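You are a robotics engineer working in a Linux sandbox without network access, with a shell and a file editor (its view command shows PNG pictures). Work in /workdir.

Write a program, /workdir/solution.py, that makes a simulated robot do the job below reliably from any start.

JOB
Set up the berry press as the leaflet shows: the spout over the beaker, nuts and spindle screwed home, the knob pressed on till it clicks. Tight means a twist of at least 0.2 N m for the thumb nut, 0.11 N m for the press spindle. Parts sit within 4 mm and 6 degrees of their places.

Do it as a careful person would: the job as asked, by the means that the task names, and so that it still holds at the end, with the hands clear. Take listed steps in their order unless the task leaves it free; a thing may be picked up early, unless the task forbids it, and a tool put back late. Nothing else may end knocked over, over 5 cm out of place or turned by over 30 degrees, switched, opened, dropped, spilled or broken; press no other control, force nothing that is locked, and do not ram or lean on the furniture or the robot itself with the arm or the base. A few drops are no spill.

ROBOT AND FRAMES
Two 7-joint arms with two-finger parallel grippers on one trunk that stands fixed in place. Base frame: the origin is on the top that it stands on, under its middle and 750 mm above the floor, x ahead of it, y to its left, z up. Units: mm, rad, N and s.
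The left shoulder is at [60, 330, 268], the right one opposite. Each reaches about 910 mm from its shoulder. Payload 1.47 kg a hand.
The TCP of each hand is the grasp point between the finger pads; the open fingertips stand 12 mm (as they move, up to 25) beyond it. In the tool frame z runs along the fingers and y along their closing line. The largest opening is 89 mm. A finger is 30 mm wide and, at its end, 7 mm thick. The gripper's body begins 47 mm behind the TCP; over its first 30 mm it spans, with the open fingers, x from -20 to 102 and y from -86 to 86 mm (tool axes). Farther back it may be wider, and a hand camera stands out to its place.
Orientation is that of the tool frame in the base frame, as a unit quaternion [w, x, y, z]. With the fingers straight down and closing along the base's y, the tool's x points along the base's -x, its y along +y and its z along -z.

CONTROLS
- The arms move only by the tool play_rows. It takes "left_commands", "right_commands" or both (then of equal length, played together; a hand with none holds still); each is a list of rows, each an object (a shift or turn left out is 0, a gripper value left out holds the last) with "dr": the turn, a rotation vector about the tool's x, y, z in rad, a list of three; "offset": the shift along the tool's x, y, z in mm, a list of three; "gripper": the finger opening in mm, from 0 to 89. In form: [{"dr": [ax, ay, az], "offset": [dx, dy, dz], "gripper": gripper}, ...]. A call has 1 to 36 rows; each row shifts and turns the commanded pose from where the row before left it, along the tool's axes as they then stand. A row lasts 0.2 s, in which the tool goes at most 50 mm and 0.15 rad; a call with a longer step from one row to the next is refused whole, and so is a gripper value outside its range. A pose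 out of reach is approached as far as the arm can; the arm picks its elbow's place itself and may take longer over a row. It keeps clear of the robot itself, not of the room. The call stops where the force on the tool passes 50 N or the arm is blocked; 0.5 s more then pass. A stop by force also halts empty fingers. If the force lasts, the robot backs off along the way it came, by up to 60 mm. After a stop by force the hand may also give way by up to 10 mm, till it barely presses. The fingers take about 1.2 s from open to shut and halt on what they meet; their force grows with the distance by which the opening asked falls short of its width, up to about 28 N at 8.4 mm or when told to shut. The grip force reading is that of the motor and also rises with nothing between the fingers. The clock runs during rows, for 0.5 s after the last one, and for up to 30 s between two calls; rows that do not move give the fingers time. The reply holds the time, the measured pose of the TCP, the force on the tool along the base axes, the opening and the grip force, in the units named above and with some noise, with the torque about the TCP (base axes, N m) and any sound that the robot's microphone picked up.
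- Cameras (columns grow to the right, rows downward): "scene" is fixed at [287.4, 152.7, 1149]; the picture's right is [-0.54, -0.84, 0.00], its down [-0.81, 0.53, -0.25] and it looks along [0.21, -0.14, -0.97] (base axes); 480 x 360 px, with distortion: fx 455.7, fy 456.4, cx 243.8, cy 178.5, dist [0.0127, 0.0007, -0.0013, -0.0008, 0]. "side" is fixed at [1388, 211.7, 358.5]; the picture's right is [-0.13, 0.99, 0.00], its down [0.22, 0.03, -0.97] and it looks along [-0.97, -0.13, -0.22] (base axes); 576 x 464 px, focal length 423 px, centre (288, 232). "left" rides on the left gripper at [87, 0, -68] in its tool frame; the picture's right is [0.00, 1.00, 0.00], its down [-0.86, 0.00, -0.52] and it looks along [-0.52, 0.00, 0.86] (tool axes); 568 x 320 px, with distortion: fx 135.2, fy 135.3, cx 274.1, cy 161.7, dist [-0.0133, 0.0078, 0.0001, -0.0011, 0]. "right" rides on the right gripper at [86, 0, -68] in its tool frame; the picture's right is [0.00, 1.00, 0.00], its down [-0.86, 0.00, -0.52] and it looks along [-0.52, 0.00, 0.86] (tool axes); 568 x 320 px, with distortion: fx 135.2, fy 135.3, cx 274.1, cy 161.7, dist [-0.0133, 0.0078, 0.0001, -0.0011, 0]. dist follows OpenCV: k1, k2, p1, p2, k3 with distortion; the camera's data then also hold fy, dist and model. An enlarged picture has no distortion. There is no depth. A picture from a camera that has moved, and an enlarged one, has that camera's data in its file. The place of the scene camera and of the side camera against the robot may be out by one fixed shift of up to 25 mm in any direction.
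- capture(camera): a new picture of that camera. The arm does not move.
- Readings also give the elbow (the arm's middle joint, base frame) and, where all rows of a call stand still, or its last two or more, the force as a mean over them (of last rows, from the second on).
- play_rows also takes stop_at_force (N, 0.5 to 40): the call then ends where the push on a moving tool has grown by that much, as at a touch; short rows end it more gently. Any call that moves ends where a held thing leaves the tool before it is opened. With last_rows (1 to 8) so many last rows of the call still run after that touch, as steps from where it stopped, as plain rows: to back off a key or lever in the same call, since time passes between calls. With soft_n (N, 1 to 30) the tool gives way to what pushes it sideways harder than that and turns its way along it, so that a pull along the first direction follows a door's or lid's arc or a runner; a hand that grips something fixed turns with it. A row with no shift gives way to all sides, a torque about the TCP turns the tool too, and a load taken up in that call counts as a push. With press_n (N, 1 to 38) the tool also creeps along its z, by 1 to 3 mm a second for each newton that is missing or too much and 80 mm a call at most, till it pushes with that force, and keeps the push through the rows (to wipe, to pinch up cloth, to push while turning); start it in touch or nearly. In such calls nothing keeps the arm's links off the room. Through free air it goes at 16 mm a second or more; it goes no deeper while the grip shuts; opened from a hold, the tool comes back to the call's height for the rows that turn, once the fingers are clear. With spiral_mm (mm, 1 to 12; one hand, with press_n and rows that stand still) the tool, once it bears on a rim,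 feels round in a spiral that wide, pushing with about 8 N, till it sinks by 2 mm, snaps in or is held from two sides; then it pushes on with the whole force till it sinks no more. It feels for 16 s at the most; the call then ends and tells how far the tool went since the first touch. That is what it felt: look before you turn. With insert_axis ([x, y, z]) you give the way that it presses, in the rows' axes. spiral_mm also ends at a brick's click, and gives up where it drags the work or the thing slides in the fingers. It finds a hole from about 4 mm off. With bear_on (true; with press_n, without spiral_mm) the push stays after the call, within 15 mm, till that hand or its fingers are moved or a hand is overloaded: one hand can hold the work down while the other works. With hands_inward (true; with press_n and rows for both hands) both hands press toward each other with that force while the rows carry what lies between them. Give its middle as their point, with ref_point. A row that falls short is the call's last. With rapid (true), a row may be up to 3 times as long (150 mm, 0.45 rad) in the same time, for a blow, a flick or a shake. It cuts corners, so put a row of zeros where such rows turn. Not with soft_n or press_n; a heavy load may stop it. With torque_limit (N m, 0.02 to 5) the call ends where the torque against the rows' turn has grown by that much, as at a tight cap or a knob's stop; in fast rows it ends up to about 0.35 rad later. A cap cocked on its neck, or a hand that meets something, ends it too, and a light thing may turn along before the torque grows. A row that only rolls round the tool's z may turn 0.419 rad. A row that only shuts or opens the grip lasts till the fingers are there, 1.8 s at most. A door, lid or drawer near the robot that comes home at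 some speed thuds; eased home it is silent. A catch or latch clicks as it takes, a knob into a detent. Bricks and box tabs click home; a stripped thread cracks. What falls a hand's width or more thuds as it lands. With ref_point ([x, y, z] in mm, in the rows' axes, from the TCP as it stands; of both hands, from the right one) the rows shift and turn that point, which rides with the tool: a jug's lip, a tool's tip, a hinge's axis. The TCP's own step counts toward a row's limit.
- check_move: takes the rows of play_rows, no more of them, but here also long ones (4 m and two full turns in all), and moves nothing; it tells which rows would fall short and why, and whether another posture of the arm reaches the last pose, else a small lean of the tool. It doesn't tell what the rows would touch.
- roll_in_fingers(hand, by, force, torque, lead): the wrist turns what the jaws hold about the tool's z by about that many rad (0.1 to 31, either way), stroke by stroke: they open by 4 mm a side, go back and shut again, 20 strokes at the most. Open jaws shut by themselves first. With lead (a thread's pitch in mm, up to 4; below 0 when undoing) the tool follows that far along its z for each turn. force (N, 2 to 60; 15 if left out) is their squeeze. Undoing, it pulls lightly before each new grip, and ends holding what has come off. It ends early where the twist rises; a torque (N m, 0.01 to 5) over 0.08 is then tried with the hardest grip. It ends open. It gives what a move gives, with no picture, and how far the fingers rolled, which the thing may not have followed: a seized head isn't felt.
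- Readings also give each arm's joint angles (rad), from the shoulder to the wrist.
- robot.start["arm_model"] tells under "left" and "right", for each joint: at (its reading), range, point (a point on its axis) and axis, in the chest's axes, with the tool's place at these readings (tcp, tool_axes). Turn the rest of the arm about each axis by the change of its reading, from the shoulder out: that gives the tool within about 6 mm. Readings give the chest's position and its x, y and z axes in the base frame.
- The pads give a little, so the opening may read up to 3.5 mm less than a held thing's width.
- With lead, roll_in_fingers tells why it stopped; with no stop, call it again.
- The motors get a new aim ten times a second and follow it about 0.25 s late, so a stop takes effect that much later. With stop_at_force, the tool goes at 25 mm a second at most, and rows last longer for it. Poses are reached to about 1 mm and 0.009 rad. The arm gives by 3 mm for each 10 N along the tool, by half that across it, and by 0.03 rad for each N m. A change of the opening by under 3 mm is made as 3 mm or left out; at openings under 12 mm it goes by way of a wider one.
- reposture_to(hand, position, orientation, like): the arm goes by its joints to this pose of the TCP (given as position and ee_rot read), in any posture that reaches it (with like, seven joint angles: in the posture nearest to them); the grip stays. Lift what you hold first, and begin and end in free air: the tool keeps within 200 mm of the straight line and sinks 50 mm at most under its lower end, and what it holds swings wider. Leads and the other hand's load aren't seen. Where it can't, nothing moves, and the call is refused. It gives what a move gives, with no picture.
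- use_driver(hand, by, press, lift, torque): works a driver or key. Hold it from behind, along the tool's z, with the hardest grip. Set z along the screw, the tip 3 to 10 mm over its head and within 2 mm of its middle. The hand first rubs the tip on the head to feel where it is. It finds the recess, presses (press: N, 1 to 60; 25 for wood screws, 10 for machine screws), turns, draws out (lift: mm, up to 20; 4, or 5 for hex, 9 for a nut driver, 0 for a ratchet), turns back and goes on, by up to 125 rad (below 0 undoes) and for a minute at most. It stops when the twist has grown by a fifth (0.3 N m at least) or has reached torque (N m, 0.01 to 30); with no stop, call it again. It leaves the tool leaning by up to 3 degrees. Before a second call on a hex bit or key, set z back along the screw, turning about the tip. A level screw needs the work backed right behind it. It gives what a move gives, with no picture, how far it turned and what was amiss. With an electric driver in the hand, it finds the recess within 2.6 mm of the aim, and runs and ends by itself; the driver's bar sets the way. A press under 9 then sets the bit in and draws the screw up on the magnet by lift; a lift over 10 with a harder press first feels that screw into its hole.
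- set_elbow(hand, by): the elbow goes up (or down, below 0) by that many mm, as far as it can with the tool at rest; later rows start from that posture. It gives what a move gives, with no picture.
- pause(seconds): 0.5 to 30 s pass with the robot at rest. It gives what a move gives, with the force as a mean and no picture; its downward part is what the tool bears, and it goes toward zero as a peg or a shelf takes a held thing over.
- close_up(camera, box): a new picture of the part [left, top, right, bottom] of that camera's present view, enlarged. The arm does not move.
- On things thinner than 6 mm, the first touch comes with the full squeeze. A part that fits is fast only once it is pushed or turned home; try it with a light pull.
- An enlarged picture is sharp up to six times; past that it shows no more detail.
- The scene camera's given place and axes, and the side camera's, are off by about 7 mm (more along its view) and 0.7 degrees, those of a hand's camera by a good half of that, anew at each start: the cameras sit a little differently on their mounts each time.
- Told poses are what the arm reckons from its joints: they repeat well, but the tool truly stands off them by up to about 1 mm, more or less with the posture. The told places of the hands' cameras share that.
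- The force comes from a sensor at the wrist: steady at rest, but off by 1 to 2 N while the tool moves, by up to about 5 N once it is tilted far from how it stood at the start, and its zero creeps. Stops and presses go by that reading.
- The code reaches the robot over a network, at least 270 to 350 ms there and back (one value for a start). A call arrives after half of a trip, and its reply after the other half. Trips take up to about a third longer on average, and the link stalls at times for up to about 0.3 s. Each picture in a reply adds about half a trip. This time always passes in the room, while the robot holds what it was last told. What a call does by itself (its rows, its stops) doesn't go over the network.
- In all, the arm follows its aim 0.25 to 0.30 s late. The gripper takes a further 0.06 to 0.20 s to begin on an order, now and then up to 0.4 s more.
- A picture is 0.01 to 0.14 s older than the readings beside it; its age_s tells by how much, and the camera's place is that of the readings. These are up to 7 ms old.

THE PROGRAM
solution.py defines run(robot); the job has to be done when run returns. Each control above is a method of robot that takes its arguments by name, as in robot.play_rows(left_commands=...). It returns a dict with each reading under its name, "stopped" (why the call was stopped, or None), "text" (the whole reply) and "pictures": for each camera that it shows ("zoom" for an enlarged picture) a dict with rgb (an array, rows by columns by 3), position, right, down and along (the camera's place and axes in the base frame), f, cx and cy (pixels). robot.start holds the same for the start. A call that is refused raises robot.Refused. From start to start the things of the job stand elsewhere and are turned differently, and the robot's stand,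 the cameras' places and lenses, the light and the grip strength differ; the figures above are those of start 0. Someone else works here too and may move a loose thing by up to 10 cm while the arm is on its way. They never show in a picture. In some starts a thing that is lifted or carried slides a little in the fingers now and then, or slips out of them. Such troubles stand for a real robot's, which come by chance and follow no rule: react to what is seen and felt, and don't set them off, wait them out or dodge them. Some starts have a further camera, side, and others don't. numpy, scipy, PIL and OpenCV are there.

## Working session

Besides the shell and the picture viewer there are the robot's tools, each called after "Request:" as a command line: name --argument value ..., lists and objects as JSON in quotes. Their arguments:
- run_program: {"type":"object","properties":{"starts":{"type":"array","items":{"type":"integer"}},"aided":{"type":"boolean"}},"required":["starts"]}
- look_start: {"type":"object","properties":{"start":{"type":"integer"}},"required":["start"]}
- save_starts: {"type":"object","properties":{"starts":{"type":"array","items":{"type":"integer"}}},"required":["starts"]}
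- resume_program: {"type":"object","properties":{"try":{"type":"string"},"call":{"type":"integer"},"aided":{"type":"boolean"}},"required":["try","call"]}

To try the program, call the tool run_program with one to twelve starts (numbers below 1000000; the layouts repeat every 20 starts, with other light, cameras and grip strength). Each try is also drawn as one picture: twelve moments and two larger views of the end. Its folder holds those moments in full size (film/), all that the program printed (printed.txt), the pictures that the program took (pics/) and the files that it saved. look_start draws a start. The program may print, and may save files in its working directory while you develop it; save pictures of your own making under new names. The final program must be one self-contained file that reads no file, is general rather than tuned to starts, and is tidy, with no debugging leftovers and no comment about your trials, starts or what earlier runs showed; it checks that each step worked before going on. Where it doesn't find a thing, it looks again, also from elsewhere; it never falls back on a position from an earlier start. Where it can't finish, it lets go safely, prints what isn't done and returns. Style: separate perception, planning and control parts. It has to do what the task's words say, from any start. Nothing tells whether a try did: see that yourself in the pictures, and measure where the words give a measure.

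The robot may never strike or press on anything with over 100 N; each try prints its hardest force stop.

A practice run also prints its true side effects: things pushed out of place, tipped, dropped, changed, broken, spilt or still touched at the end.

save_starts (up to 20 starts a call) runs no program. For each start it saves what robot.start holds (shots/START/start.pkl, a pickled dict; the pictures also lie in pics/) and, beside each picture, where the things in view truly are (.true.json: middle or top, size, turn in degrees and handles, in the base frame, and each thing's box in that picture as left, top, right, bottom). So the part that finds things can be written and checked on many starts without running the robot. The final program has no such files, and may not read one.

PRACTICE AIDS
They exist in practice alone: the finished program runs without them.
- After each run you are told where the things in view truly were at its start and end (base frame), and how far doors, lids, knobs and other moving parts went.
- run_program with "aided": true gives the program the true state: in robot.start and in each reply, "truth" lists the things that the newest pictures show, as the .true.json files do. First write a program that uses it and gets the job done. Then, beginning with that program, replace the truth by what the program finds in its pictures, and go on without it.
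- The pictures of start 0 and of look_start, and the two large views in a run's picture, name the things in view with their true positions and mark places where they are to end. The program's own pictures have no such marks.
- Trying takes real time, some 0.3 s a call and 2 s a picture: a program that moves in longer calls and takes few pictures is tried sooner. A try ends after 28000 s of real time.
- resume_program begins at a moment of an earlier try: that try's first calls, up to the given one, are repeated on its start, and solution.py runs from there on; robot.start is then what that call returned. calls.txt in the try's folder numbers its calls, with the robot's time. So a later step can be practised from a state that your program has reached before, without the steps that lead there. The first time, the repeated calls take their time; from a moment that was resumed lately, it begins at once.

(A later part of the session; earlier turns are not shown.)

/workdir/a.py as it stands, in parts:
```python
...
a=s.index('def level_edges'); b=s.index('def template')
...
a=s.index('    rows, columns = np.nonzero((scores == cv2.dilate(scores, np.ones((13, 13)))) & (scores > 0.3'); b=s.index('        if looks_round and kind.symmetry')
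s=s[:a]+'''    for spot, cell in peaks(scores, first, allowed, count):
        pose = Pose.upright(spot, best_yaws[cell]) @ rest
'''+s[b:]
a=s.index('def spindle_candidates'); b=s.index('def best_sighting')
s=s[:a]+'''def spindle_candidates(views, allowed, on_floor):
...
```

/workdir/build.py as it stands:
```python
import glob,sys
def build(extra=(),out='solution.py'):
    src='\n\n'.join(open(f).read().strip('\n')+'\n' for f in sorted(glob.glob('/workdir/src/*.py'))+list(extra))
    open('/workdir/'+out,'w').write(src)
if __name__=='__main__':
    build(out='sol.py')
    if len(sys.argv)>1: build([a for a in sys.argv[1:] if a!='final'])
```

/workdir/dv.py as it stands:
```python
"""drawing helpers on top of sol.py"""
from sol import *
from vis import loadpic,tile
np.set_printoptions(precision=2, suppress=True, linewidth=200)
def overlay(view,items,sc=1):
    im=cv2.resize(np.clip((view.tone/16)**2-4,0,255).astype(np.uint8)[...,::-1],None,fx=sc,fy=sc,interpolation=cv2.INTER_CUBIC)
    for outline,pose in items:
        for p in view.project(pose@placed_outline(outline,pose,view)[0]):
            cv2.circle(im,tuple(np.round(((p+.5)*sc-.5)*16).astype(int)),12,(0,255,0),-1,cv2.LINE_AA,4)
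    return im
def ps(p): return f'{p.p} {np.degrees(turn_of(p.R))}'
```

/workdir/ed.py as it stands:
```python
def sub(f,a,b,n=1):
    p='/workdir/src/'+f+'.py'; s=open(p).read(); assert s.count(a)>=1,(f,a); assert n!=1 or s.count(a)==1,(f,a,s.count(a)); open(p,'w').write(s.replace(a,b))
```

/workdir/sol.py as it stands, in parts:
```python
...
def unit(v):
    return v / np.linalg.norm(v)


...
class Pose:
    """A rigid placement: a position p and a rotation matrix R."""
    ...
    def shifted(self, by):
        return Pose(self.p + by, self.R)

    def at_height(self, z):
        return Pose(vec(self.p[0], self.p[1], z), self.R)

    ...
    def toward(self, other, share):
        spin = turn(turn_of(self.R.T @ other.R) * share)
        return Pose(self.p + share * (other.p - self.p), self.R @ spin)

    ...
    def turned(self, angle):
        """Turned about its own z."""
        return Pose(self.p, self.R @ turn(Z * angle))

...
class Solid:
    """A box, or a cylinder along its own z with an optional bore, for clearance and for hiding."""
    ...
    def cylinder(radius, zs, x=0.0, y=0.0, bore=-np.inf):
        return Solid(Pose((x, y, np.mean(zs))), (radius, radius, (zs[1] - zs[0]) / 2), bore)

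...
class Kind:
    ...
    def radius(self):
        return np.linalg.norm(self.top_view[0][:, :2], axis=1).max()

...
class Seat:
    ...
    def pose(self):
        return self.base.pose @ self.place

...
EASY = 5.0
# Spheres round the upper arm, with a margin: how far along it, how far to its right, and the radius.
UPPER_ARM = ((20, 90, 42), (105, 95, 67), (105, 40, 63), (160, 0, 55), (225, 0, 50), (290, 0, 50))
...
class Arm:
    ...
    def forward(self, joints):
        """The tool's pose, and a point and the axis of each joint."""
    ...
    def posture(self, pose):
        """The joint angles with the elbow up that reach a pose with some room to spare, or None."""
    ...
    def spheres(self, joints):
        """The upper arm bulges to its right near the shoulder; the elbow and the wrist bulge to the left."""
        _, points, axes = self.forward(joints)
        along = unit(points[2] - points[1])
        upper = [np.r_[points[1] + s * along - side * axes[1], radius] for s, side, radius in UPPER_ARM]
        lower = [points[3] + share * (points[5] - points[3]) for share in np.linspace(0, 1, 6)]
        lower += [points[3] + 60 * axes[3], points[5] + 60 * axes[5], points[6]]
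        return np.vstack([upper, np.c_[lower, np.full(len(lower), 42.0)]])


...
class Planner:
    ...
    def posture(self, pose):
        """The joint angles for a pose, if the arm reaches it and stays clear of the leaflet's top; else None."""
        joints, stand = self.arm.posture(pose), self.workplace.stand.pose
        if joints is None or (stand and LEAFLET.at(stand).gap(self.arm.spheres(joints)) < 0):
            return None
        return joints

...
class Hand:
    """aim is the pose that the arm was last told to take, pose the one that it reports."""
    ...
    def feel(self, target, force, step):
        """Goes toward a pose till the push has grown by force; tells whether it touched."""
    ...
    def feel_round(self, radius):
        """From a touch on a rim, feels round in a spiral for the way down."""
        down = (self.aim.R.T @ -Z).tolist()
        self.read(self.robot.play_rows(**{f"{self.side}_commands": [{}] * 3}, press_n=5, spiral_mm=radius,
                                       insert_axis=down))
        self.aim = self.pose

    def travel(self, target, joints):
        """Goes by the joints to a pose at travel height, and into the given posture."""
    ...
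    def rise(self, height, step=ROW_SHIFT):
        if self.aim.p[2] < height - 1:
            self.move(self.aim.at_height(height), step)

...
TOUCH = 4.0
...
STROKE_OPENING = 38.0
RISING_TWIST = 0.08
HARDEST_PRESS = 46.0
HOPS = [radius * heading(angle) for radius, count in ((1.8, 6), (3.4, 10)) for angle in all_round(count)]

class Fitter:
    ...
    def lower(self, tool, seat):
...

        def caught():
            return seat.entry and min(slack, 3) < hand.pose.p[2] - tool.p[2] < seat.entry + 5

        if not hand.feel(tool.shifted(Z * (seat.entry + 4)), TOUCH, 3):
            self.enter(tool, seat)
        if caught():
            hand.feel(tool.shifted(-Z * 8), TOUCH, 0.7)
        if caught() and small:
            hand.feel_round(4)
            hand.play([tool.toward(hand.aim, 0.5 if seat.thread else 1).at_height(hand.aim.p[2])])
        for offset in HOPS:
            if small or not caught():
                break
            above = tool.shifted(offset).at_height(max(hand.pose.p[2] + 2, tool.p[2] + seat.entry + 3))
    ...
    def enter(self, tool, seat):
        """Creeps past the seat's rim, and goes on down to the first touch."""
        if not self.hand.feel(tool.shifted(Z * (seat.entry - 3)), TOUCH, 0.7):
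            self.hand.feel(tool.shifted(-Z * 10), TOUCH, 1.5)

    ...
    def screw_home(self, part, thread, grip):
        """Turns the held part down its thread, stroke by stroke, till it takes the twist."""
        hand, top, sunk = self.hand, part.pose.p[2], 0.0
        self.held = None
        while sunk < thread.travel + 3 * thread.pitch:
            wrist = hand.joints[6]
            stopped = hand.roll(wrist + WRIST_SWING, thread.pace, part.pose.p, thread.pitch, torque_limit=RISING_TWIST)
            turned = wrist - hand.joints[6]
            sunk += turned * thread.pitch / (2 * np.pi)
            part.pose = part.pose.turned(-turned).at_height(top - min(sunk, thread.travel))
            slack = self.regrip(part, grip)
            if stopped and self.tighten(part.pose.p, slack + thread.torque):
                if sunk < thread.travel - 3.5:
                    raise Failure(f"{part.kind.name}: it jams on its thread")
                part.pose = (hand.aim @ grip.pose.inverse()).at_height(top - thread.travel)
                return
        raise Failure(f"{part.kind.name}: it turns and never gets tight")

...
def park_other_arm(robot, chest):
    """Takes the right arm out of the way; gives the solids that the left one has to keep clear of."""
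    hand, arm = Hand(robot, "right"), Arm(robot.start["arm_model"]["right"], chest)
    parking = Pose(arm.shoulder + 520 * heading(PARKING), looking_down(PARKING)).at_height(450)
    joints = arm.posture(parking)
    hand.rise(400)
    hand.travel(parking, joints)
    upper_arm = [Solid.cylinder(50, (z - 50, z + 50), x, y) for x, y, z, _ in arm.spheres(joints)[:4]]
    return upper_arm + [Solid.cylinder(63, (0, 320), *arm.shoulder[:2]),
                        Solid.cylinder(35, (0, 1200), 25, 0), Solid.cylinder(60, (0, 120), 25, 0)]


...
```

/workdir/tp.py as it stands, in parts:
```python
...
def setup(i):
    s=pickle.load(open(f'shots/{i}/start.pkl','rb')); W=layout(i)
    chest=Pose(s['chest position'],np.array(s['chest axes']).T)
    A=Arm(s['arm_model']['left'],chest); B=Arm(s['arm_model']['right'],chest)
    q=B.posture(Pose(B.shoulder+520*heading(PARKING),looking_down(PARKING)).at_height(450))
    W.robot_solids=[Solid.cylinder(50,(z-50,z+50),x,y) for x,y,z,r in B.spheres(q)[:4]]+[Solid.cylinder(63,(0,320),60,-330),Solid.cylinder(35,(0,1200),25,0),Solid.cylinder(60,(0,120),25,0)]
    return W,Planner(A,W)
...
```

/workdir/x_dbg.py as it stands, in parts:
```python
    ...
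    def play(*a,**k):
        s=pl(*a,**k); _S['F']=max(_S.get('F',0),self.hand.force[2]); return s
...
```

```bash
cd /workdir && python3 - <<'EOF'
from ed import sub
sub('30_plan','# Spheres round the upper arm, with a margin: how far along it, how far to its right, and the radius.','# Spheres round the upper arm, with a margin: how far along it, how far to its inner side, and the radius.')
sub('30_plan','''        """The upper arm bulges to its right near the shoulder; the elbow and the wrist bulge to the left."""
        _, points, axes = self.forward(joints)
        along = unit(points[2] - points[1])
        upper = [np.r_[points[1] + s * along - side * axes[1], radius] for s, side, radius in UPPER_ARM]
        lower = [points[3] + share * (points[5] - points[3]) for share in np.linspace(0, 1, 6)]
        lower += [points[3] + 60 * axes[3], points[5] + 60 * axes[5], points[6]]
''','''        """The upper arm bulges inward near the shoulder; the elbow and the wrist bulge outward."""
        _, points, axes = self.forward(joints)
        along, inward = unit(points[2] - points[1]), self.sense * axes
        upper = [np.r_[points[1] + s * along + side * inward[1], radius] for s, side, radius in UPPER_ARM]
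        lower = [points[3] + share * (points[5] - points[3]) for share in np.linspace(0, 1, 6)]
        lower += [points[3] - 60 * inward[3], points[5] - 60 * inward[5], points[6]]
''')
sub('60_job','''    """Takes the right arm out of the way; gives the solids that the left one has to keep clear of."""
''','''    """Takes the right arm out of the way; gives the solids that the left one has to keep clear of.

    Its shoulder is turned half round and bent backward, so that the bulge there faces away from the mat.
    """
''')
sub('60_job','''    joints = arm.posture(parking)
    hand.rise(400)
    hand.travel(parking, joints)
    upper_arm = [Solid.cylinder(50, (z - 50, z + 50), x, y) for x, y, z, _ in arm.spheres(joints)[:4]]
''','''    joints = arm.posture(parking)
    joints[:3] = joints[0] + 2.9, -joints[1], -2.9
    hand.rise(400)
    hand.travel(parking, joints)
    upper_arm = [Solid.cylinder(r, (z - r, z + r), x, y) for x, y, z, r in arm.spheres(hand.joints)[:len(UPPER_ARM)]]
''')
sub('60_job','''        def caught():
            return seat.entry and min(slack, 3) < hand.pose.p[2] - tool.p[2] < seat.entry + 5

        if not hand.feel(tool.shifted(Z * (seat.entry + 4)), TOUCH, 3):
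            self.enter(tool, seat)
        if caught():
            hand.feel(tool.shifted(-Z * 8), TOUCH, 0.7)
        if caught() and small:
            hand.feel_round(4)
            hand.play([tool.toward(hand.aim, 0.5 if seat.thread else 1).at_height(hand.aim.p[2])])
        for offset in HOPS:
            if small or not caught():
''','''        def caught(least=min(slack, 3)):
            return seat.entry and least < hand.pose.p[2] - tool.p[2] < seat.entry + 5

        if not hand.feel(tool.shifted(Z * (seat.entry + 4)), TOUCH, 3):
            self.enter(tool, seat)
        if caught():
            hand.feel(tool.shifted(-Z * 8), TOUCH, 0.7)
        if caught() and small:
            hand.feel_round(4)
            hand.play([tool.toward(hand.aim, 0.5 if seat.thread else 1).at_height(hand.aim.p[2])])
        for offset in HOPS:
            if small or not caught(slack):
''')
sub('60_job','''        """Turns the held part down its thread, stroke by stroke, till it takes the twist."""
''','''        """Turns the held part down its thread, stroke by stroke, till it takes the twist.

        After each stroke the middle of the turns gives way to what pushes the hand aside.
        """
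''')
sub('60_job','''            part.pose = part.pose.turned(-turned).at_height(top - min(sunk, thread.travel))
''','''            aside = np.clip(GIVE * hand.force, -1, 1)
            part.pose = part.pose.turned(-turned).shifted(aside).at_height(top - min(sunk, thread.travel))
''')
sub('60_job','''RISING_TWIST = 0.08
''','''RISING_TWIST = 0.08
GIVE = 0.1
''')
EOF
cat >> x_dbg.py <<'EOF'
_read2=Hand.read
def _r2(self,reply):
    if reply['stopped']: open('stops.txt','a').write(f"{reply['time_s']} {reply[self.side+'_position']} {reply[self.side+'_ft_force']} {reply['stopped']}\n")
    return _read2(self,reply)
Hand.read=_r2
EOF
cat > x_exp.py <<'EOF'
def run(robot):
    chest = Pose(robot.start["chest position"], np.array(robot.start["chest axes"], float).T)
    s=park_other_arm(robot,chest)
    r=robot.pause(seconds=.5); print(r['time_s'],r['right_joint angles'],r['right_position'],r['right_elbow'])
    print([x.pose.p.round().tolist() for x in s[:3]])
EOF
python3 build.py x_res.py x_exp.py
```

```text
(no output)
```

Request:
run_program --starts '[0,1,7,9,23,28]' --aided true

```text
start 0: the program ran to its end; ended at 7 s after 3 calls; force stops 0; side effects: none; picture: runs/030_start0/film.png
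truly, at the start (base frame, mm): juice beaker middle [366.0, -248.0, 32.0], turned -33.0 degrees; juice pan middle [245.0, -53.0, 24.0], turned -135.0 degrees; currant basket middle [479.0, -131.0, 42.0], turned -125.0 degrees; pressing plate middle [686.0, 177.0, 30.0], turned -23.0 degrees; cross beam middle [549.0, 286.0, 19.0], turned 126.0 degrees; thumb nut middle [602.0, 98.0, 20.0], turned 153.0 degrees; thumb nut middle [701.0, 295.0, 20.0], turned 25.0 degrees; press spindle middle [561.0, 8.0, 22.0], turned 91.0 degrees; star knob middle [590.0, -52.0, 25.0], turned -42.0 degrees; nutcracker lever middle [190.0, 723.0, 218.0], turned to 95.0 degrees (shut 95.0, open 0.0); spinner lid middle [503.0, 649.0, 156.0], turned to -0.0 degrees (shut 0.0, open 100.0); spinner basket middle [499.0, 654.0, 80.0], turned to -0.0 degrees (shut 0.0, open 360.0); salad spinner middle [500.0, 667.0, 79.0], turned 45.0 degrees; nutcracker middle [269.0, 828.0, 41.0], turned 143.0 degrees; walnut middle [90.0, 674.0, 20.0], turned 46.0 degrees; walnut middle [62.0, 650.0, 20.0], turned 47.0 degrees
truly, at the end (base frame, mm): juice beaker middle [366.0, -248.0, 32.0], turned -33.0 degrees; juice pan middle [245.0, -53.0, 24.0], turned -135.0 degrees; currant basket middle [479.0, -131.0, 42.0], turned -125.0 degrees; pressing plate middle [686.0, 177.0, 30.0], turned -23.0 degrees; cross beam middle [549.0, 286.0, 19.0], turned 126.0 degrees; thumb nut middle [602.0, 98.0, 20.0], turned 153.0 degrees; thumb nut middle [701.0, 295.0, 20.0], turned 25.0 degrees; press spindle middle [561.0, 8.0, 22.0], turned 91.0 degrees; star knob middle [590.0, -52.0, 25.0], turned -42.0 degrees; nutcracker lever middle [190.0, 723.0, 218.0], turned to 95.0 degrees (shut 95.0, open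 0.0); spinner lid middle [503.0, 649.0, 156.0], turned to -0.0 degrees (shut 0.0, open 100.0); spinner basket middle [499.0, 654.0, 80.0], turned to -0.0 degrees (shut 0.0, open 360.0); salad spinner middle [500.0, 667.0, 79.0], turned 45.0 degrees; nutcracker middle [269.0, 828.0, 41.0], turned 143.0 degrees; walnut middle [90.0, 674.0, 20.0], turned 46.0 degrees; walnut middle [62.0, 650.0, 20.0], turned 47.0 degrees
truly, parts that move: nutcracker lever turns from 95 (shut) to 0 (open) degrees: 95 at the start, 95 to 95 on the way, 95 at the end; spinner lid turns from 0 (shut) to 100 (open) degrees: -0 at the start, -0 to -0 on the way, -0 at the end; spinner basket turns from 0 (shut) to 360 (open) degrees: -0 at the start, -0 to -0 on the way, -0 at the end
6.9 [0.777, -0.297, -2.772, 1.03, -0.106, 1.831, 0.059] [-202.6, -779.1, 450.0] [-21.0, -436.0, 534.0]
[[-7.0, -270.0, 287.0], [-28.0, -284.0, 369.0], [10.0, -323.0, 369.0]]

start 1: the program ran to its end; ended at 10 s after 3 calls; force stops 0; side effects: none; picture: runs/030_start1/film.png
truly, at the start (base frame, mm): juice beaker middle [486.0, -123.0, 32.0], turned -179.0 degrees; juice pan middle [224.0, -314.0, 24.0], turned -40.0 degrees; currant basket middle [151.0, -186.0, 42.0], turned 59.0 degrees; pressing plate middle [805.0, 197.0, 30.0], turned 157.0 degrees; cross beam middle [508.0, 327.0, 19.0], turned -40.0 degrees; thumb nut middle [484.0, 187.0, 20.0], turned 43.0 degrees; thumb nut middle [711.0, 77.0, 20.0], turned 116.0 degrees; press spindle middle [455.0, 276.0, 22.0], turned 108.0 degrees; star knob middle [651.0, 169.0, 25.0], turned 122.0 degrees; press leaflet middle [226.0, 242.0, 133.0], turned 46.0 degrees; press stand middle [414.0, 53.0, 101.0], turned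 45.0 degrees; press work board middle [435.0, 32.0, 17.0], turned 45.0 degrees
truly, at the end (base frame, mm): juice beaker middle [486.0, -123.0, 32.0], turned -179.0 degrees; juice pan middle [224.0, -314.0, 24.0], turned -40.0 degrees; currant basket middle [151.0, -186.0, 42.0], turned 59.0 degrees; pressing plate middle [805.0, 197.0, 30.0], turned 157.0 degrees; cross beam middle [508.0, 327.0, 19.0], turned -40.0 degrees; thumb nut middle [484.0, 187.0, 20.0], turned 43.0 degrees; thumb nut middle [711.0, 77.0, 20.0], turned 116.0 degrees; press spindle middle [455.0, 276.0, 22.0], turned 108.0 degrees; star knob middle [651.0, 169.0, 25.0], turned 122.0 degrees; press leaflet middle [226.0, 242.0, 133.0], turned 46.0 degrees; press stand middle [414.0, 53.0, 101.0], turned 45.0 degrees; press work board middle [435.0, 32.0, 17.0], turned 45.0 degrees
9.4 [0.757, -0.302, -2.74, 1.026, -0.122, 1.834, 0.068] [-202.6, -778.9, 450.0] [-23.0, -437.0, 533.0]
[[-6.0, -269.0, 287.0], [-28.0, -282.0, 368.0], [10.0, -322.0, 368.0]]

start 7: the program ran to its end; ended at 9 s after 3 calls; force stops 0; side effects: none; picture: runs/030_start7/film.png
truly, at the start (base frame, mm): juice beaker middle [579.0, -47.0, 32.0], turned -151.0 degrees; juice pan middle [136.0, -158.0, 24.0], turned 128.0 degrees; currant basket middle [270.0, -290.0, 42.0], turned -148.0 degrees; pressing plate middle [795.0, 171.0, 30.0], turned 65.0 degrees; cross beam middle [537.0, 320.0, 19.0], turned 134.0 degrees; thumb nut middle [544.0, 210.0, 20.0], turned -9.0 degrees; thumb nut middle [689.0, 69.0, 20.0], turned 65.0 degrees; press spindle middle [571.0, 171.0, 22.0], turned 57.0 degrees; star knob middle [664.0, 312.0, 25.0], turned 109.0 degrees; press leaflet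 middle [226.0, 242.0, 133.0], turned 46.0 degrees; press stand middle [414.0, 53.0, 101.0], turned 45.0 degrees; press work board middle [435.0, 32.0, 17.0], turned 45.0 degrees; spinner lid middle [503.0, 649.0, 156.0], turned to -0.0 degrees (shut 0.0, open 100.0)
truly, at the end (base frame, mm): juice beaker middle [579.0, -47.0, 32.0], turned -151.0 degrees; juice pan middle [136.0, -158.0, 24.0], turned 128.0 degrees; currant basket middle [270.0, -290.0, 42.0], turned -148.0 degrees; pressing plate middle [795.0, 171.0, 30.0], turned 65.0 degrees; cross beam middle [537.0, 320.0, 19.0], turned 134.0 degrees; thumb nut middle [544.0, 210.0, 20.0], turned -9.0 degrees; thumb nut middle [689.0, 69.0, 20.0], turned 65.0 degrees; press spindle middle [571.0, 171.0, 22.0], turned 57.0 degrees; star knob middle [664.0, 312.0, 25.0], turned 109.0 degrees; press leaflet middle [226.0, 242.0, 133.0], turned 46.0 degrees; press stand middle [414.0, 53.0, 101.0], turned 45.0 degrees; press work board middle [435.0, 32.0, 17.0], turned 45.0 degrees; spinner lid middle [503.0, 649.0, 156.0], turned to -0.0 degrees (shut 0.0, open 100.0)
truly, parts that move: spinner lid turns from 0 (shut) to 100 (open) degrees: -0 at the start, -0 to -0 on the way, -0 at the end
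9.0 [0.782, -0.297, -2.779, 1.028, -0.105, 1.834, 0.065] [-202.2, -778.2, 449.8] [-21.2, -436.9, 534.0]
[[-8.0, -270.0, 287.0], [-29.0, -284.0, 368.0], [10.0, -323.0, 368.0]]

start 9: the program ran to its end; ended at 8 s after 3 calls; force stops 0; side effects: none; picture: runs/030_start9/film.png
truly, at the start (base frame, mm): juice beaker middle [177.0, -190.0, 32.0], turned -138.0 degrees; juice pan middle [233.0, -71.0, 24.0], turned 45.0 degrees; currant basket middle [226.0, -293.0, 42.0], turned 149.0 degrees; pressing plate middle [715.0, 293.0, 30.0], turned 92.0 degrees; cross beam middle [590.0, 272.0, 19.0], turned 135.0 degrees; thumb nut middle [718.0, 82.0, 20.0], turned -81.0 degrees; thumb nut middle [529.0, 236.0, 20.0], turned -94.0 degrees; press spindle middle [602.0, -29.0, 22.0], turned -47.0 degrees; star knob middle [614.0, 363.0, 25.0], turned 88.0 degrees; press leaflet middle [226.0, 242.0, 133.0], turned 46.0 degrees; press stand middle [414.0, 53.0, 101.0], turned 45.0 degrees; press work board middle [435.0, 32.0, 17.0], turned 45.0 degrees; spinner lid middle [503.0, 649.0, 156.0], turned to -0.0 degrees (shut 0.0, open 100.0)
truly, at the end (base frame, mm): juice beaker middle [177.0, -190.0, 32.0], turned -138.0 degrees; juice pan middle [233.0, -71.0, 24.0], turned 45.0 degrees; currant basket middle [226.0, -293.0, 42.0], turned 149.0 degrees; pressing plate middle [715.0, 293.0, 30.0], turned 92.0 degrees; cross beam middle [590.0, 272.0, 19.0], turned 135.0 degrees; thumb nut middle [718.0, 82.0, 20.0], turned -81.0 degrees; thumb nut middle [529.0, 236.0, 20.0], turned -94.0 degrees; press spindle middle [602.0, -29.0, 22.0], turned -47.0 degrees; star knob middle [614.0, 363.0, 25.0], turned 88.0 degrees; press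 leaflet middle [226.0, 242.0, 133.0], turned 46.0 degrees; press stand middle [414.0, 53.0, 101.0], turned 45.0 degrees; press work board middle [435.0, 32.0, 17.0], turned 45.0 degrees; spinner lid middle [503.0, 649.0, 156.0], turned to -0.0 degrees (shut 0.0, open 100.0)
truly, parts that move: spinner lid turns from 0 (shut) to 100 (open) degrees: -0 at the start, -0 to -0 on the way, -0 at the end
7.7 [0.787, -0.295, -2.782, 1.031, -0.108, 1.829, 0.061] [-202.5, -778.9, 449.9] [-20.1, -436.9, 533.9]
[[-8.0, -270.0, 287.0], [-29.0, -284.0, 368.0], [10.0, -323.0, 368.0]]

start 23: the program ran to its end; ended at 9 s after 3 calls; force stops 0; side effects: none; picture: runs/030_start23/film.png
truly, at the start (base frame, mm): juice beaker middle [355.0, -187.0, 32.0], turned -18.0 degrees; juice pan middle [271.0, -87.0, 24.0], turned -125.0 degrees; currant basket middle [168.0, -228.0, 42.0], turned 90.0 degrees; pressing plate middle [659.0, 61.0, 30.0], turned 23.0 degrees; cross beam middle [790.0, 207.0, 19.0], turned -146.0 degrees; thumb nut middle [503.0, -72.0, 20.0], turned -48.0 degrees; thumb nut middle [535.0, -23.0, 20.0], turned -160.0 degrees; press spindle middle [596.0, 133.0, 22.0], turned -79.0 degrees; star knob middle [473.0, -136.0, 25.0], turned 125.0 degrees; press leaflet middle [242.0, 262.0, 133.0], turned 45.0 degrees; press stand middle [414.0, 53.0, 101.0], turned 45.0 degrees; press work board middle [435.0, 32.0, 17.0], turned 45.0 degrees
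truly, at the end (base frame, mm): juice beaker middle [355.0, -187.0, 32.0], turned -18.0 degrees; juice pan middle [271.0, -87.0, 24.0], turned -125.0 degrees; currant basket middle [168.0, -228.0, 42.0], turned 90.0 degrees; pressing plate middle [659.0, 61.0, 30.0], turned 23.0 degrees; cross beam middle [790.0, 207.0, 19.0], turned -146.0 degrees; thumb nut middle [503.0, -72.0, 20.0], turned -48.0 degrees; thumb nut middle [535.0, -23.0, 20.0], turned -160.0 degrees; press spindle middle [596.0, 133.0, 22.0], turned -79.0 degrees; star knob middle [473.0, -136.0, 25.0], turned 125.0 degrees; press leaflet middle [242.0, 262.0, 133.0], turned 45.0 degrees; press stand middle [414.0, 53.0, 101.0], turned 45.0 degrees; press work board middle [435.0, 32.0, 17.0], turned 45.0 degrees
9.3 [0.773, -0.298, -2.763, 1.028, -0.117, 1.833, 0.065] [-202.9, -778.7, 449.9] [-21.1, -437.0, 534.0]
[[-7.0, -269.0, 287.0], [-29.0, -283.0, 368.0], [10.0, -323.0, 368.0]]

start 28: the program ran to its end; ended at 8 s after 3 calls; force stops 0; side effects: none; picture: runs/030_start28/film.png
truly, at the start (base frame, mm): juice beaker middle [173.0, -124.0, 32.0], turned -58.0 degrees; juice pan middle [269.0, -35.0, 24.0], turned 45.0 degrees; currant basket middle [342.0, -240.0, 42.0], turned 14.0 degrees; pressing plate middle [767.0, 146.0, 30.0], turned 142.0 degrees; cross beam middle [564.0, 336.0, 19.0], turned -47.0 degrees; thumb nut middle [617.0, 202.0, 20.0], turned 158.0 degrees; thumb nut middle [699.0, 352.0, 20.0], turned 116.0 degrees; press spindle middle [482.0, -67.0, 22.0], turned -53.0 degrees; star knob middle [612.0, -12.0, 25.0], turned 80.0 degrees; press leaflet middle [250.0, 267.0, 133.0], turned 47.0 degrees; press stand middle [449.0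, 88.0, 101.0], turned 45.0 degrees; press work board middle [470.0, 67.0, 17.0], turned 45.0 degrees
truly, at the end (base frame, mm): juice beaker middle [173.0, -124.0, 32.0], turned -58.0 degrees; juice pan middle [269.0, -35.0, 24.0], turned 45.0 degrees; currant basket middle [342.0, -240.0, 42.0], turned 14.0 degrees; pressing plate middle [767.0, 146.0, 30.0], turned 142.0 degrees; cross beam middle [564.0, 336.0, 19.0], turned -47.0 degrees; thumb nut middle [617.0, 202.0, 20.0], turned 158.0 degrees; thumb nut middle [699.0, 352.0, 20.0], turned 116.0 degrees; press spindle middle [482.0, -67.0, 22.0], turned -53.0 degrees; star knob middle [612.0, -12.0, 25.0], turned 80.0 degrees; press leaflet middle [250.0, 267.0, 133.0], turned 47.0 degrees; press stand middle [449.0, 88.0, 101.0], turned 45.0 degrees; press work board middle [470.0, 67.0, 17.0], turned 45.0 degrees
7.4 [0.782, -0.297, -2.779, 1.031, -0.106, 1.829, 0.063] [-202.6, -779.0, 449.7] [-20.9, -437.1, 534.0]
[[-8.0, -270.0, 287.0], [-29.0, -284.0, 369.0], [10.0, -323.0, 369.0]]
```

```bash
cd /workdir && python3 - <<'EOF'
import cv2,glob,numpy as np
ims=[]
for s in (1,7):
    fs=sorted(glob.glob(f'runs/030_start{s}/film/*.png')); ims.append(np.hstack([cv2.resize(cv2.imread(f),(400,300)) for f in (fs[3],fs[6],fs[8],fs[-1])]))
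cv2.imwrite('tmp/a.png',np.vstack(ims))
EOF
sed -i 's/^    q=B.posture(Pose(B.shoulder+520.*/    q=np.array([0.777,-0.297,-2.772,1.03,-0.106,1.831,0.059])/; s/\[Solid.cylinder(50,(z-50,z+50),x,y) for x,y,z,r in B.spheres(q)\[:4\]\]/[Solid.cylinder(r,(z-r,z+r),x,y) for x,y,z,r in B.spheres(q)[:6]]/' tp.py x_res.py; grep -n "spheres(q)" tp.py x_res.py | cut -c1-120; python3 build.py x_dbg.py; (python3 tp.py 0 1 2 3 4 5 6 7 8 9 > tmp/p0.txt & python3 tp.py 10 11 12 13 14 15 16 17 18 19 > tmp/p1.txt; wait); cat tmp/p0.txt tmp/p1.txt | cut -c1-260
```

```text
tp.py:23:    W.robot_solids=[Solid.cylinder(r,(z-r,z+r),x,y) for x,y,z,r in B.spheres(q)[:6]]+[Solid.cylinder(63,(0,320)
x_res.py:12:    W.robot_solids=[Solid.cylinder(r,(z-r,z+r),x,y) for x,y,z,r in B.spheres(q)[:6]]+[Solid.cylinder(63,(0,3
0 ndle STOP w12/24 lean 0 1.0+2.4+0.1 8.2s
1  nut STOP w27/42 lean 15 1.2+5.5+0.0 |  nut STOP w27/42 lean 15 1.2+0.2+0.0 | ndle STOP w12/19 lean 15 3.2+3.6+0.0 16.4s
2 ndle STOP w12/24 lean 0 1.0+1.1+0.3 10.1s
3 beam  w39/54 lean 42 3.5+1.2+0.6 | ndle STOP w25/37 lean 0 0.0+0.2+0.4 7.1s
4 ndle STOP w25/37 lean 0 0.0+0.1+0.1 6.6s
5 ndle STOP w25/37 lean 15 1.2+1.1+0.2 10.5s
6  nut STOP w27/42 lean 15 1.2+0.2+0.0 10.7s
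7 pan  w5/18 lean 0 0.0+0.1+5.9 |  nut STOP w27/42 lean 15 1.2+0.1+0.0 9.5s
8 ndle STOP w12/24 lean 0 1.0+2.1+0.1 8.9s
9  nut STOP w27/42 lean 15 1.2+0.3+0.0 7.9s
10  6.6s
11 beam  w26/41 lean 30 5.5+1.3+0.5 8.3s
12 ndle STOP w12/24 lean 15 2.2+4.5+0.0 9.6s
13 ndle  w25/37 lean 25 0.6+3.2+1.3 5.7s
14  nut STOP w27/42 lean 15 1.2+0.4+0.0 | ndle STOP w25/37 lean 0 0.0+0.1+0.4 10.3s
15  nut STOP w27/42 lean 15 1.2+1.1+0.0 | ndle STOP w12/24 lean 15 2.2+4.8+0.2 13.7s
16 ndle  w25/37 lean 25 0.6+3.5+1.3 5.7s
17 ndle STOP w12/24 lean 15 2.2+6.0+0.0 8.7s
18 ndle STOP w77/89 lean 10 5.0+0.6+0.6 9.6s
19  6.3s
```

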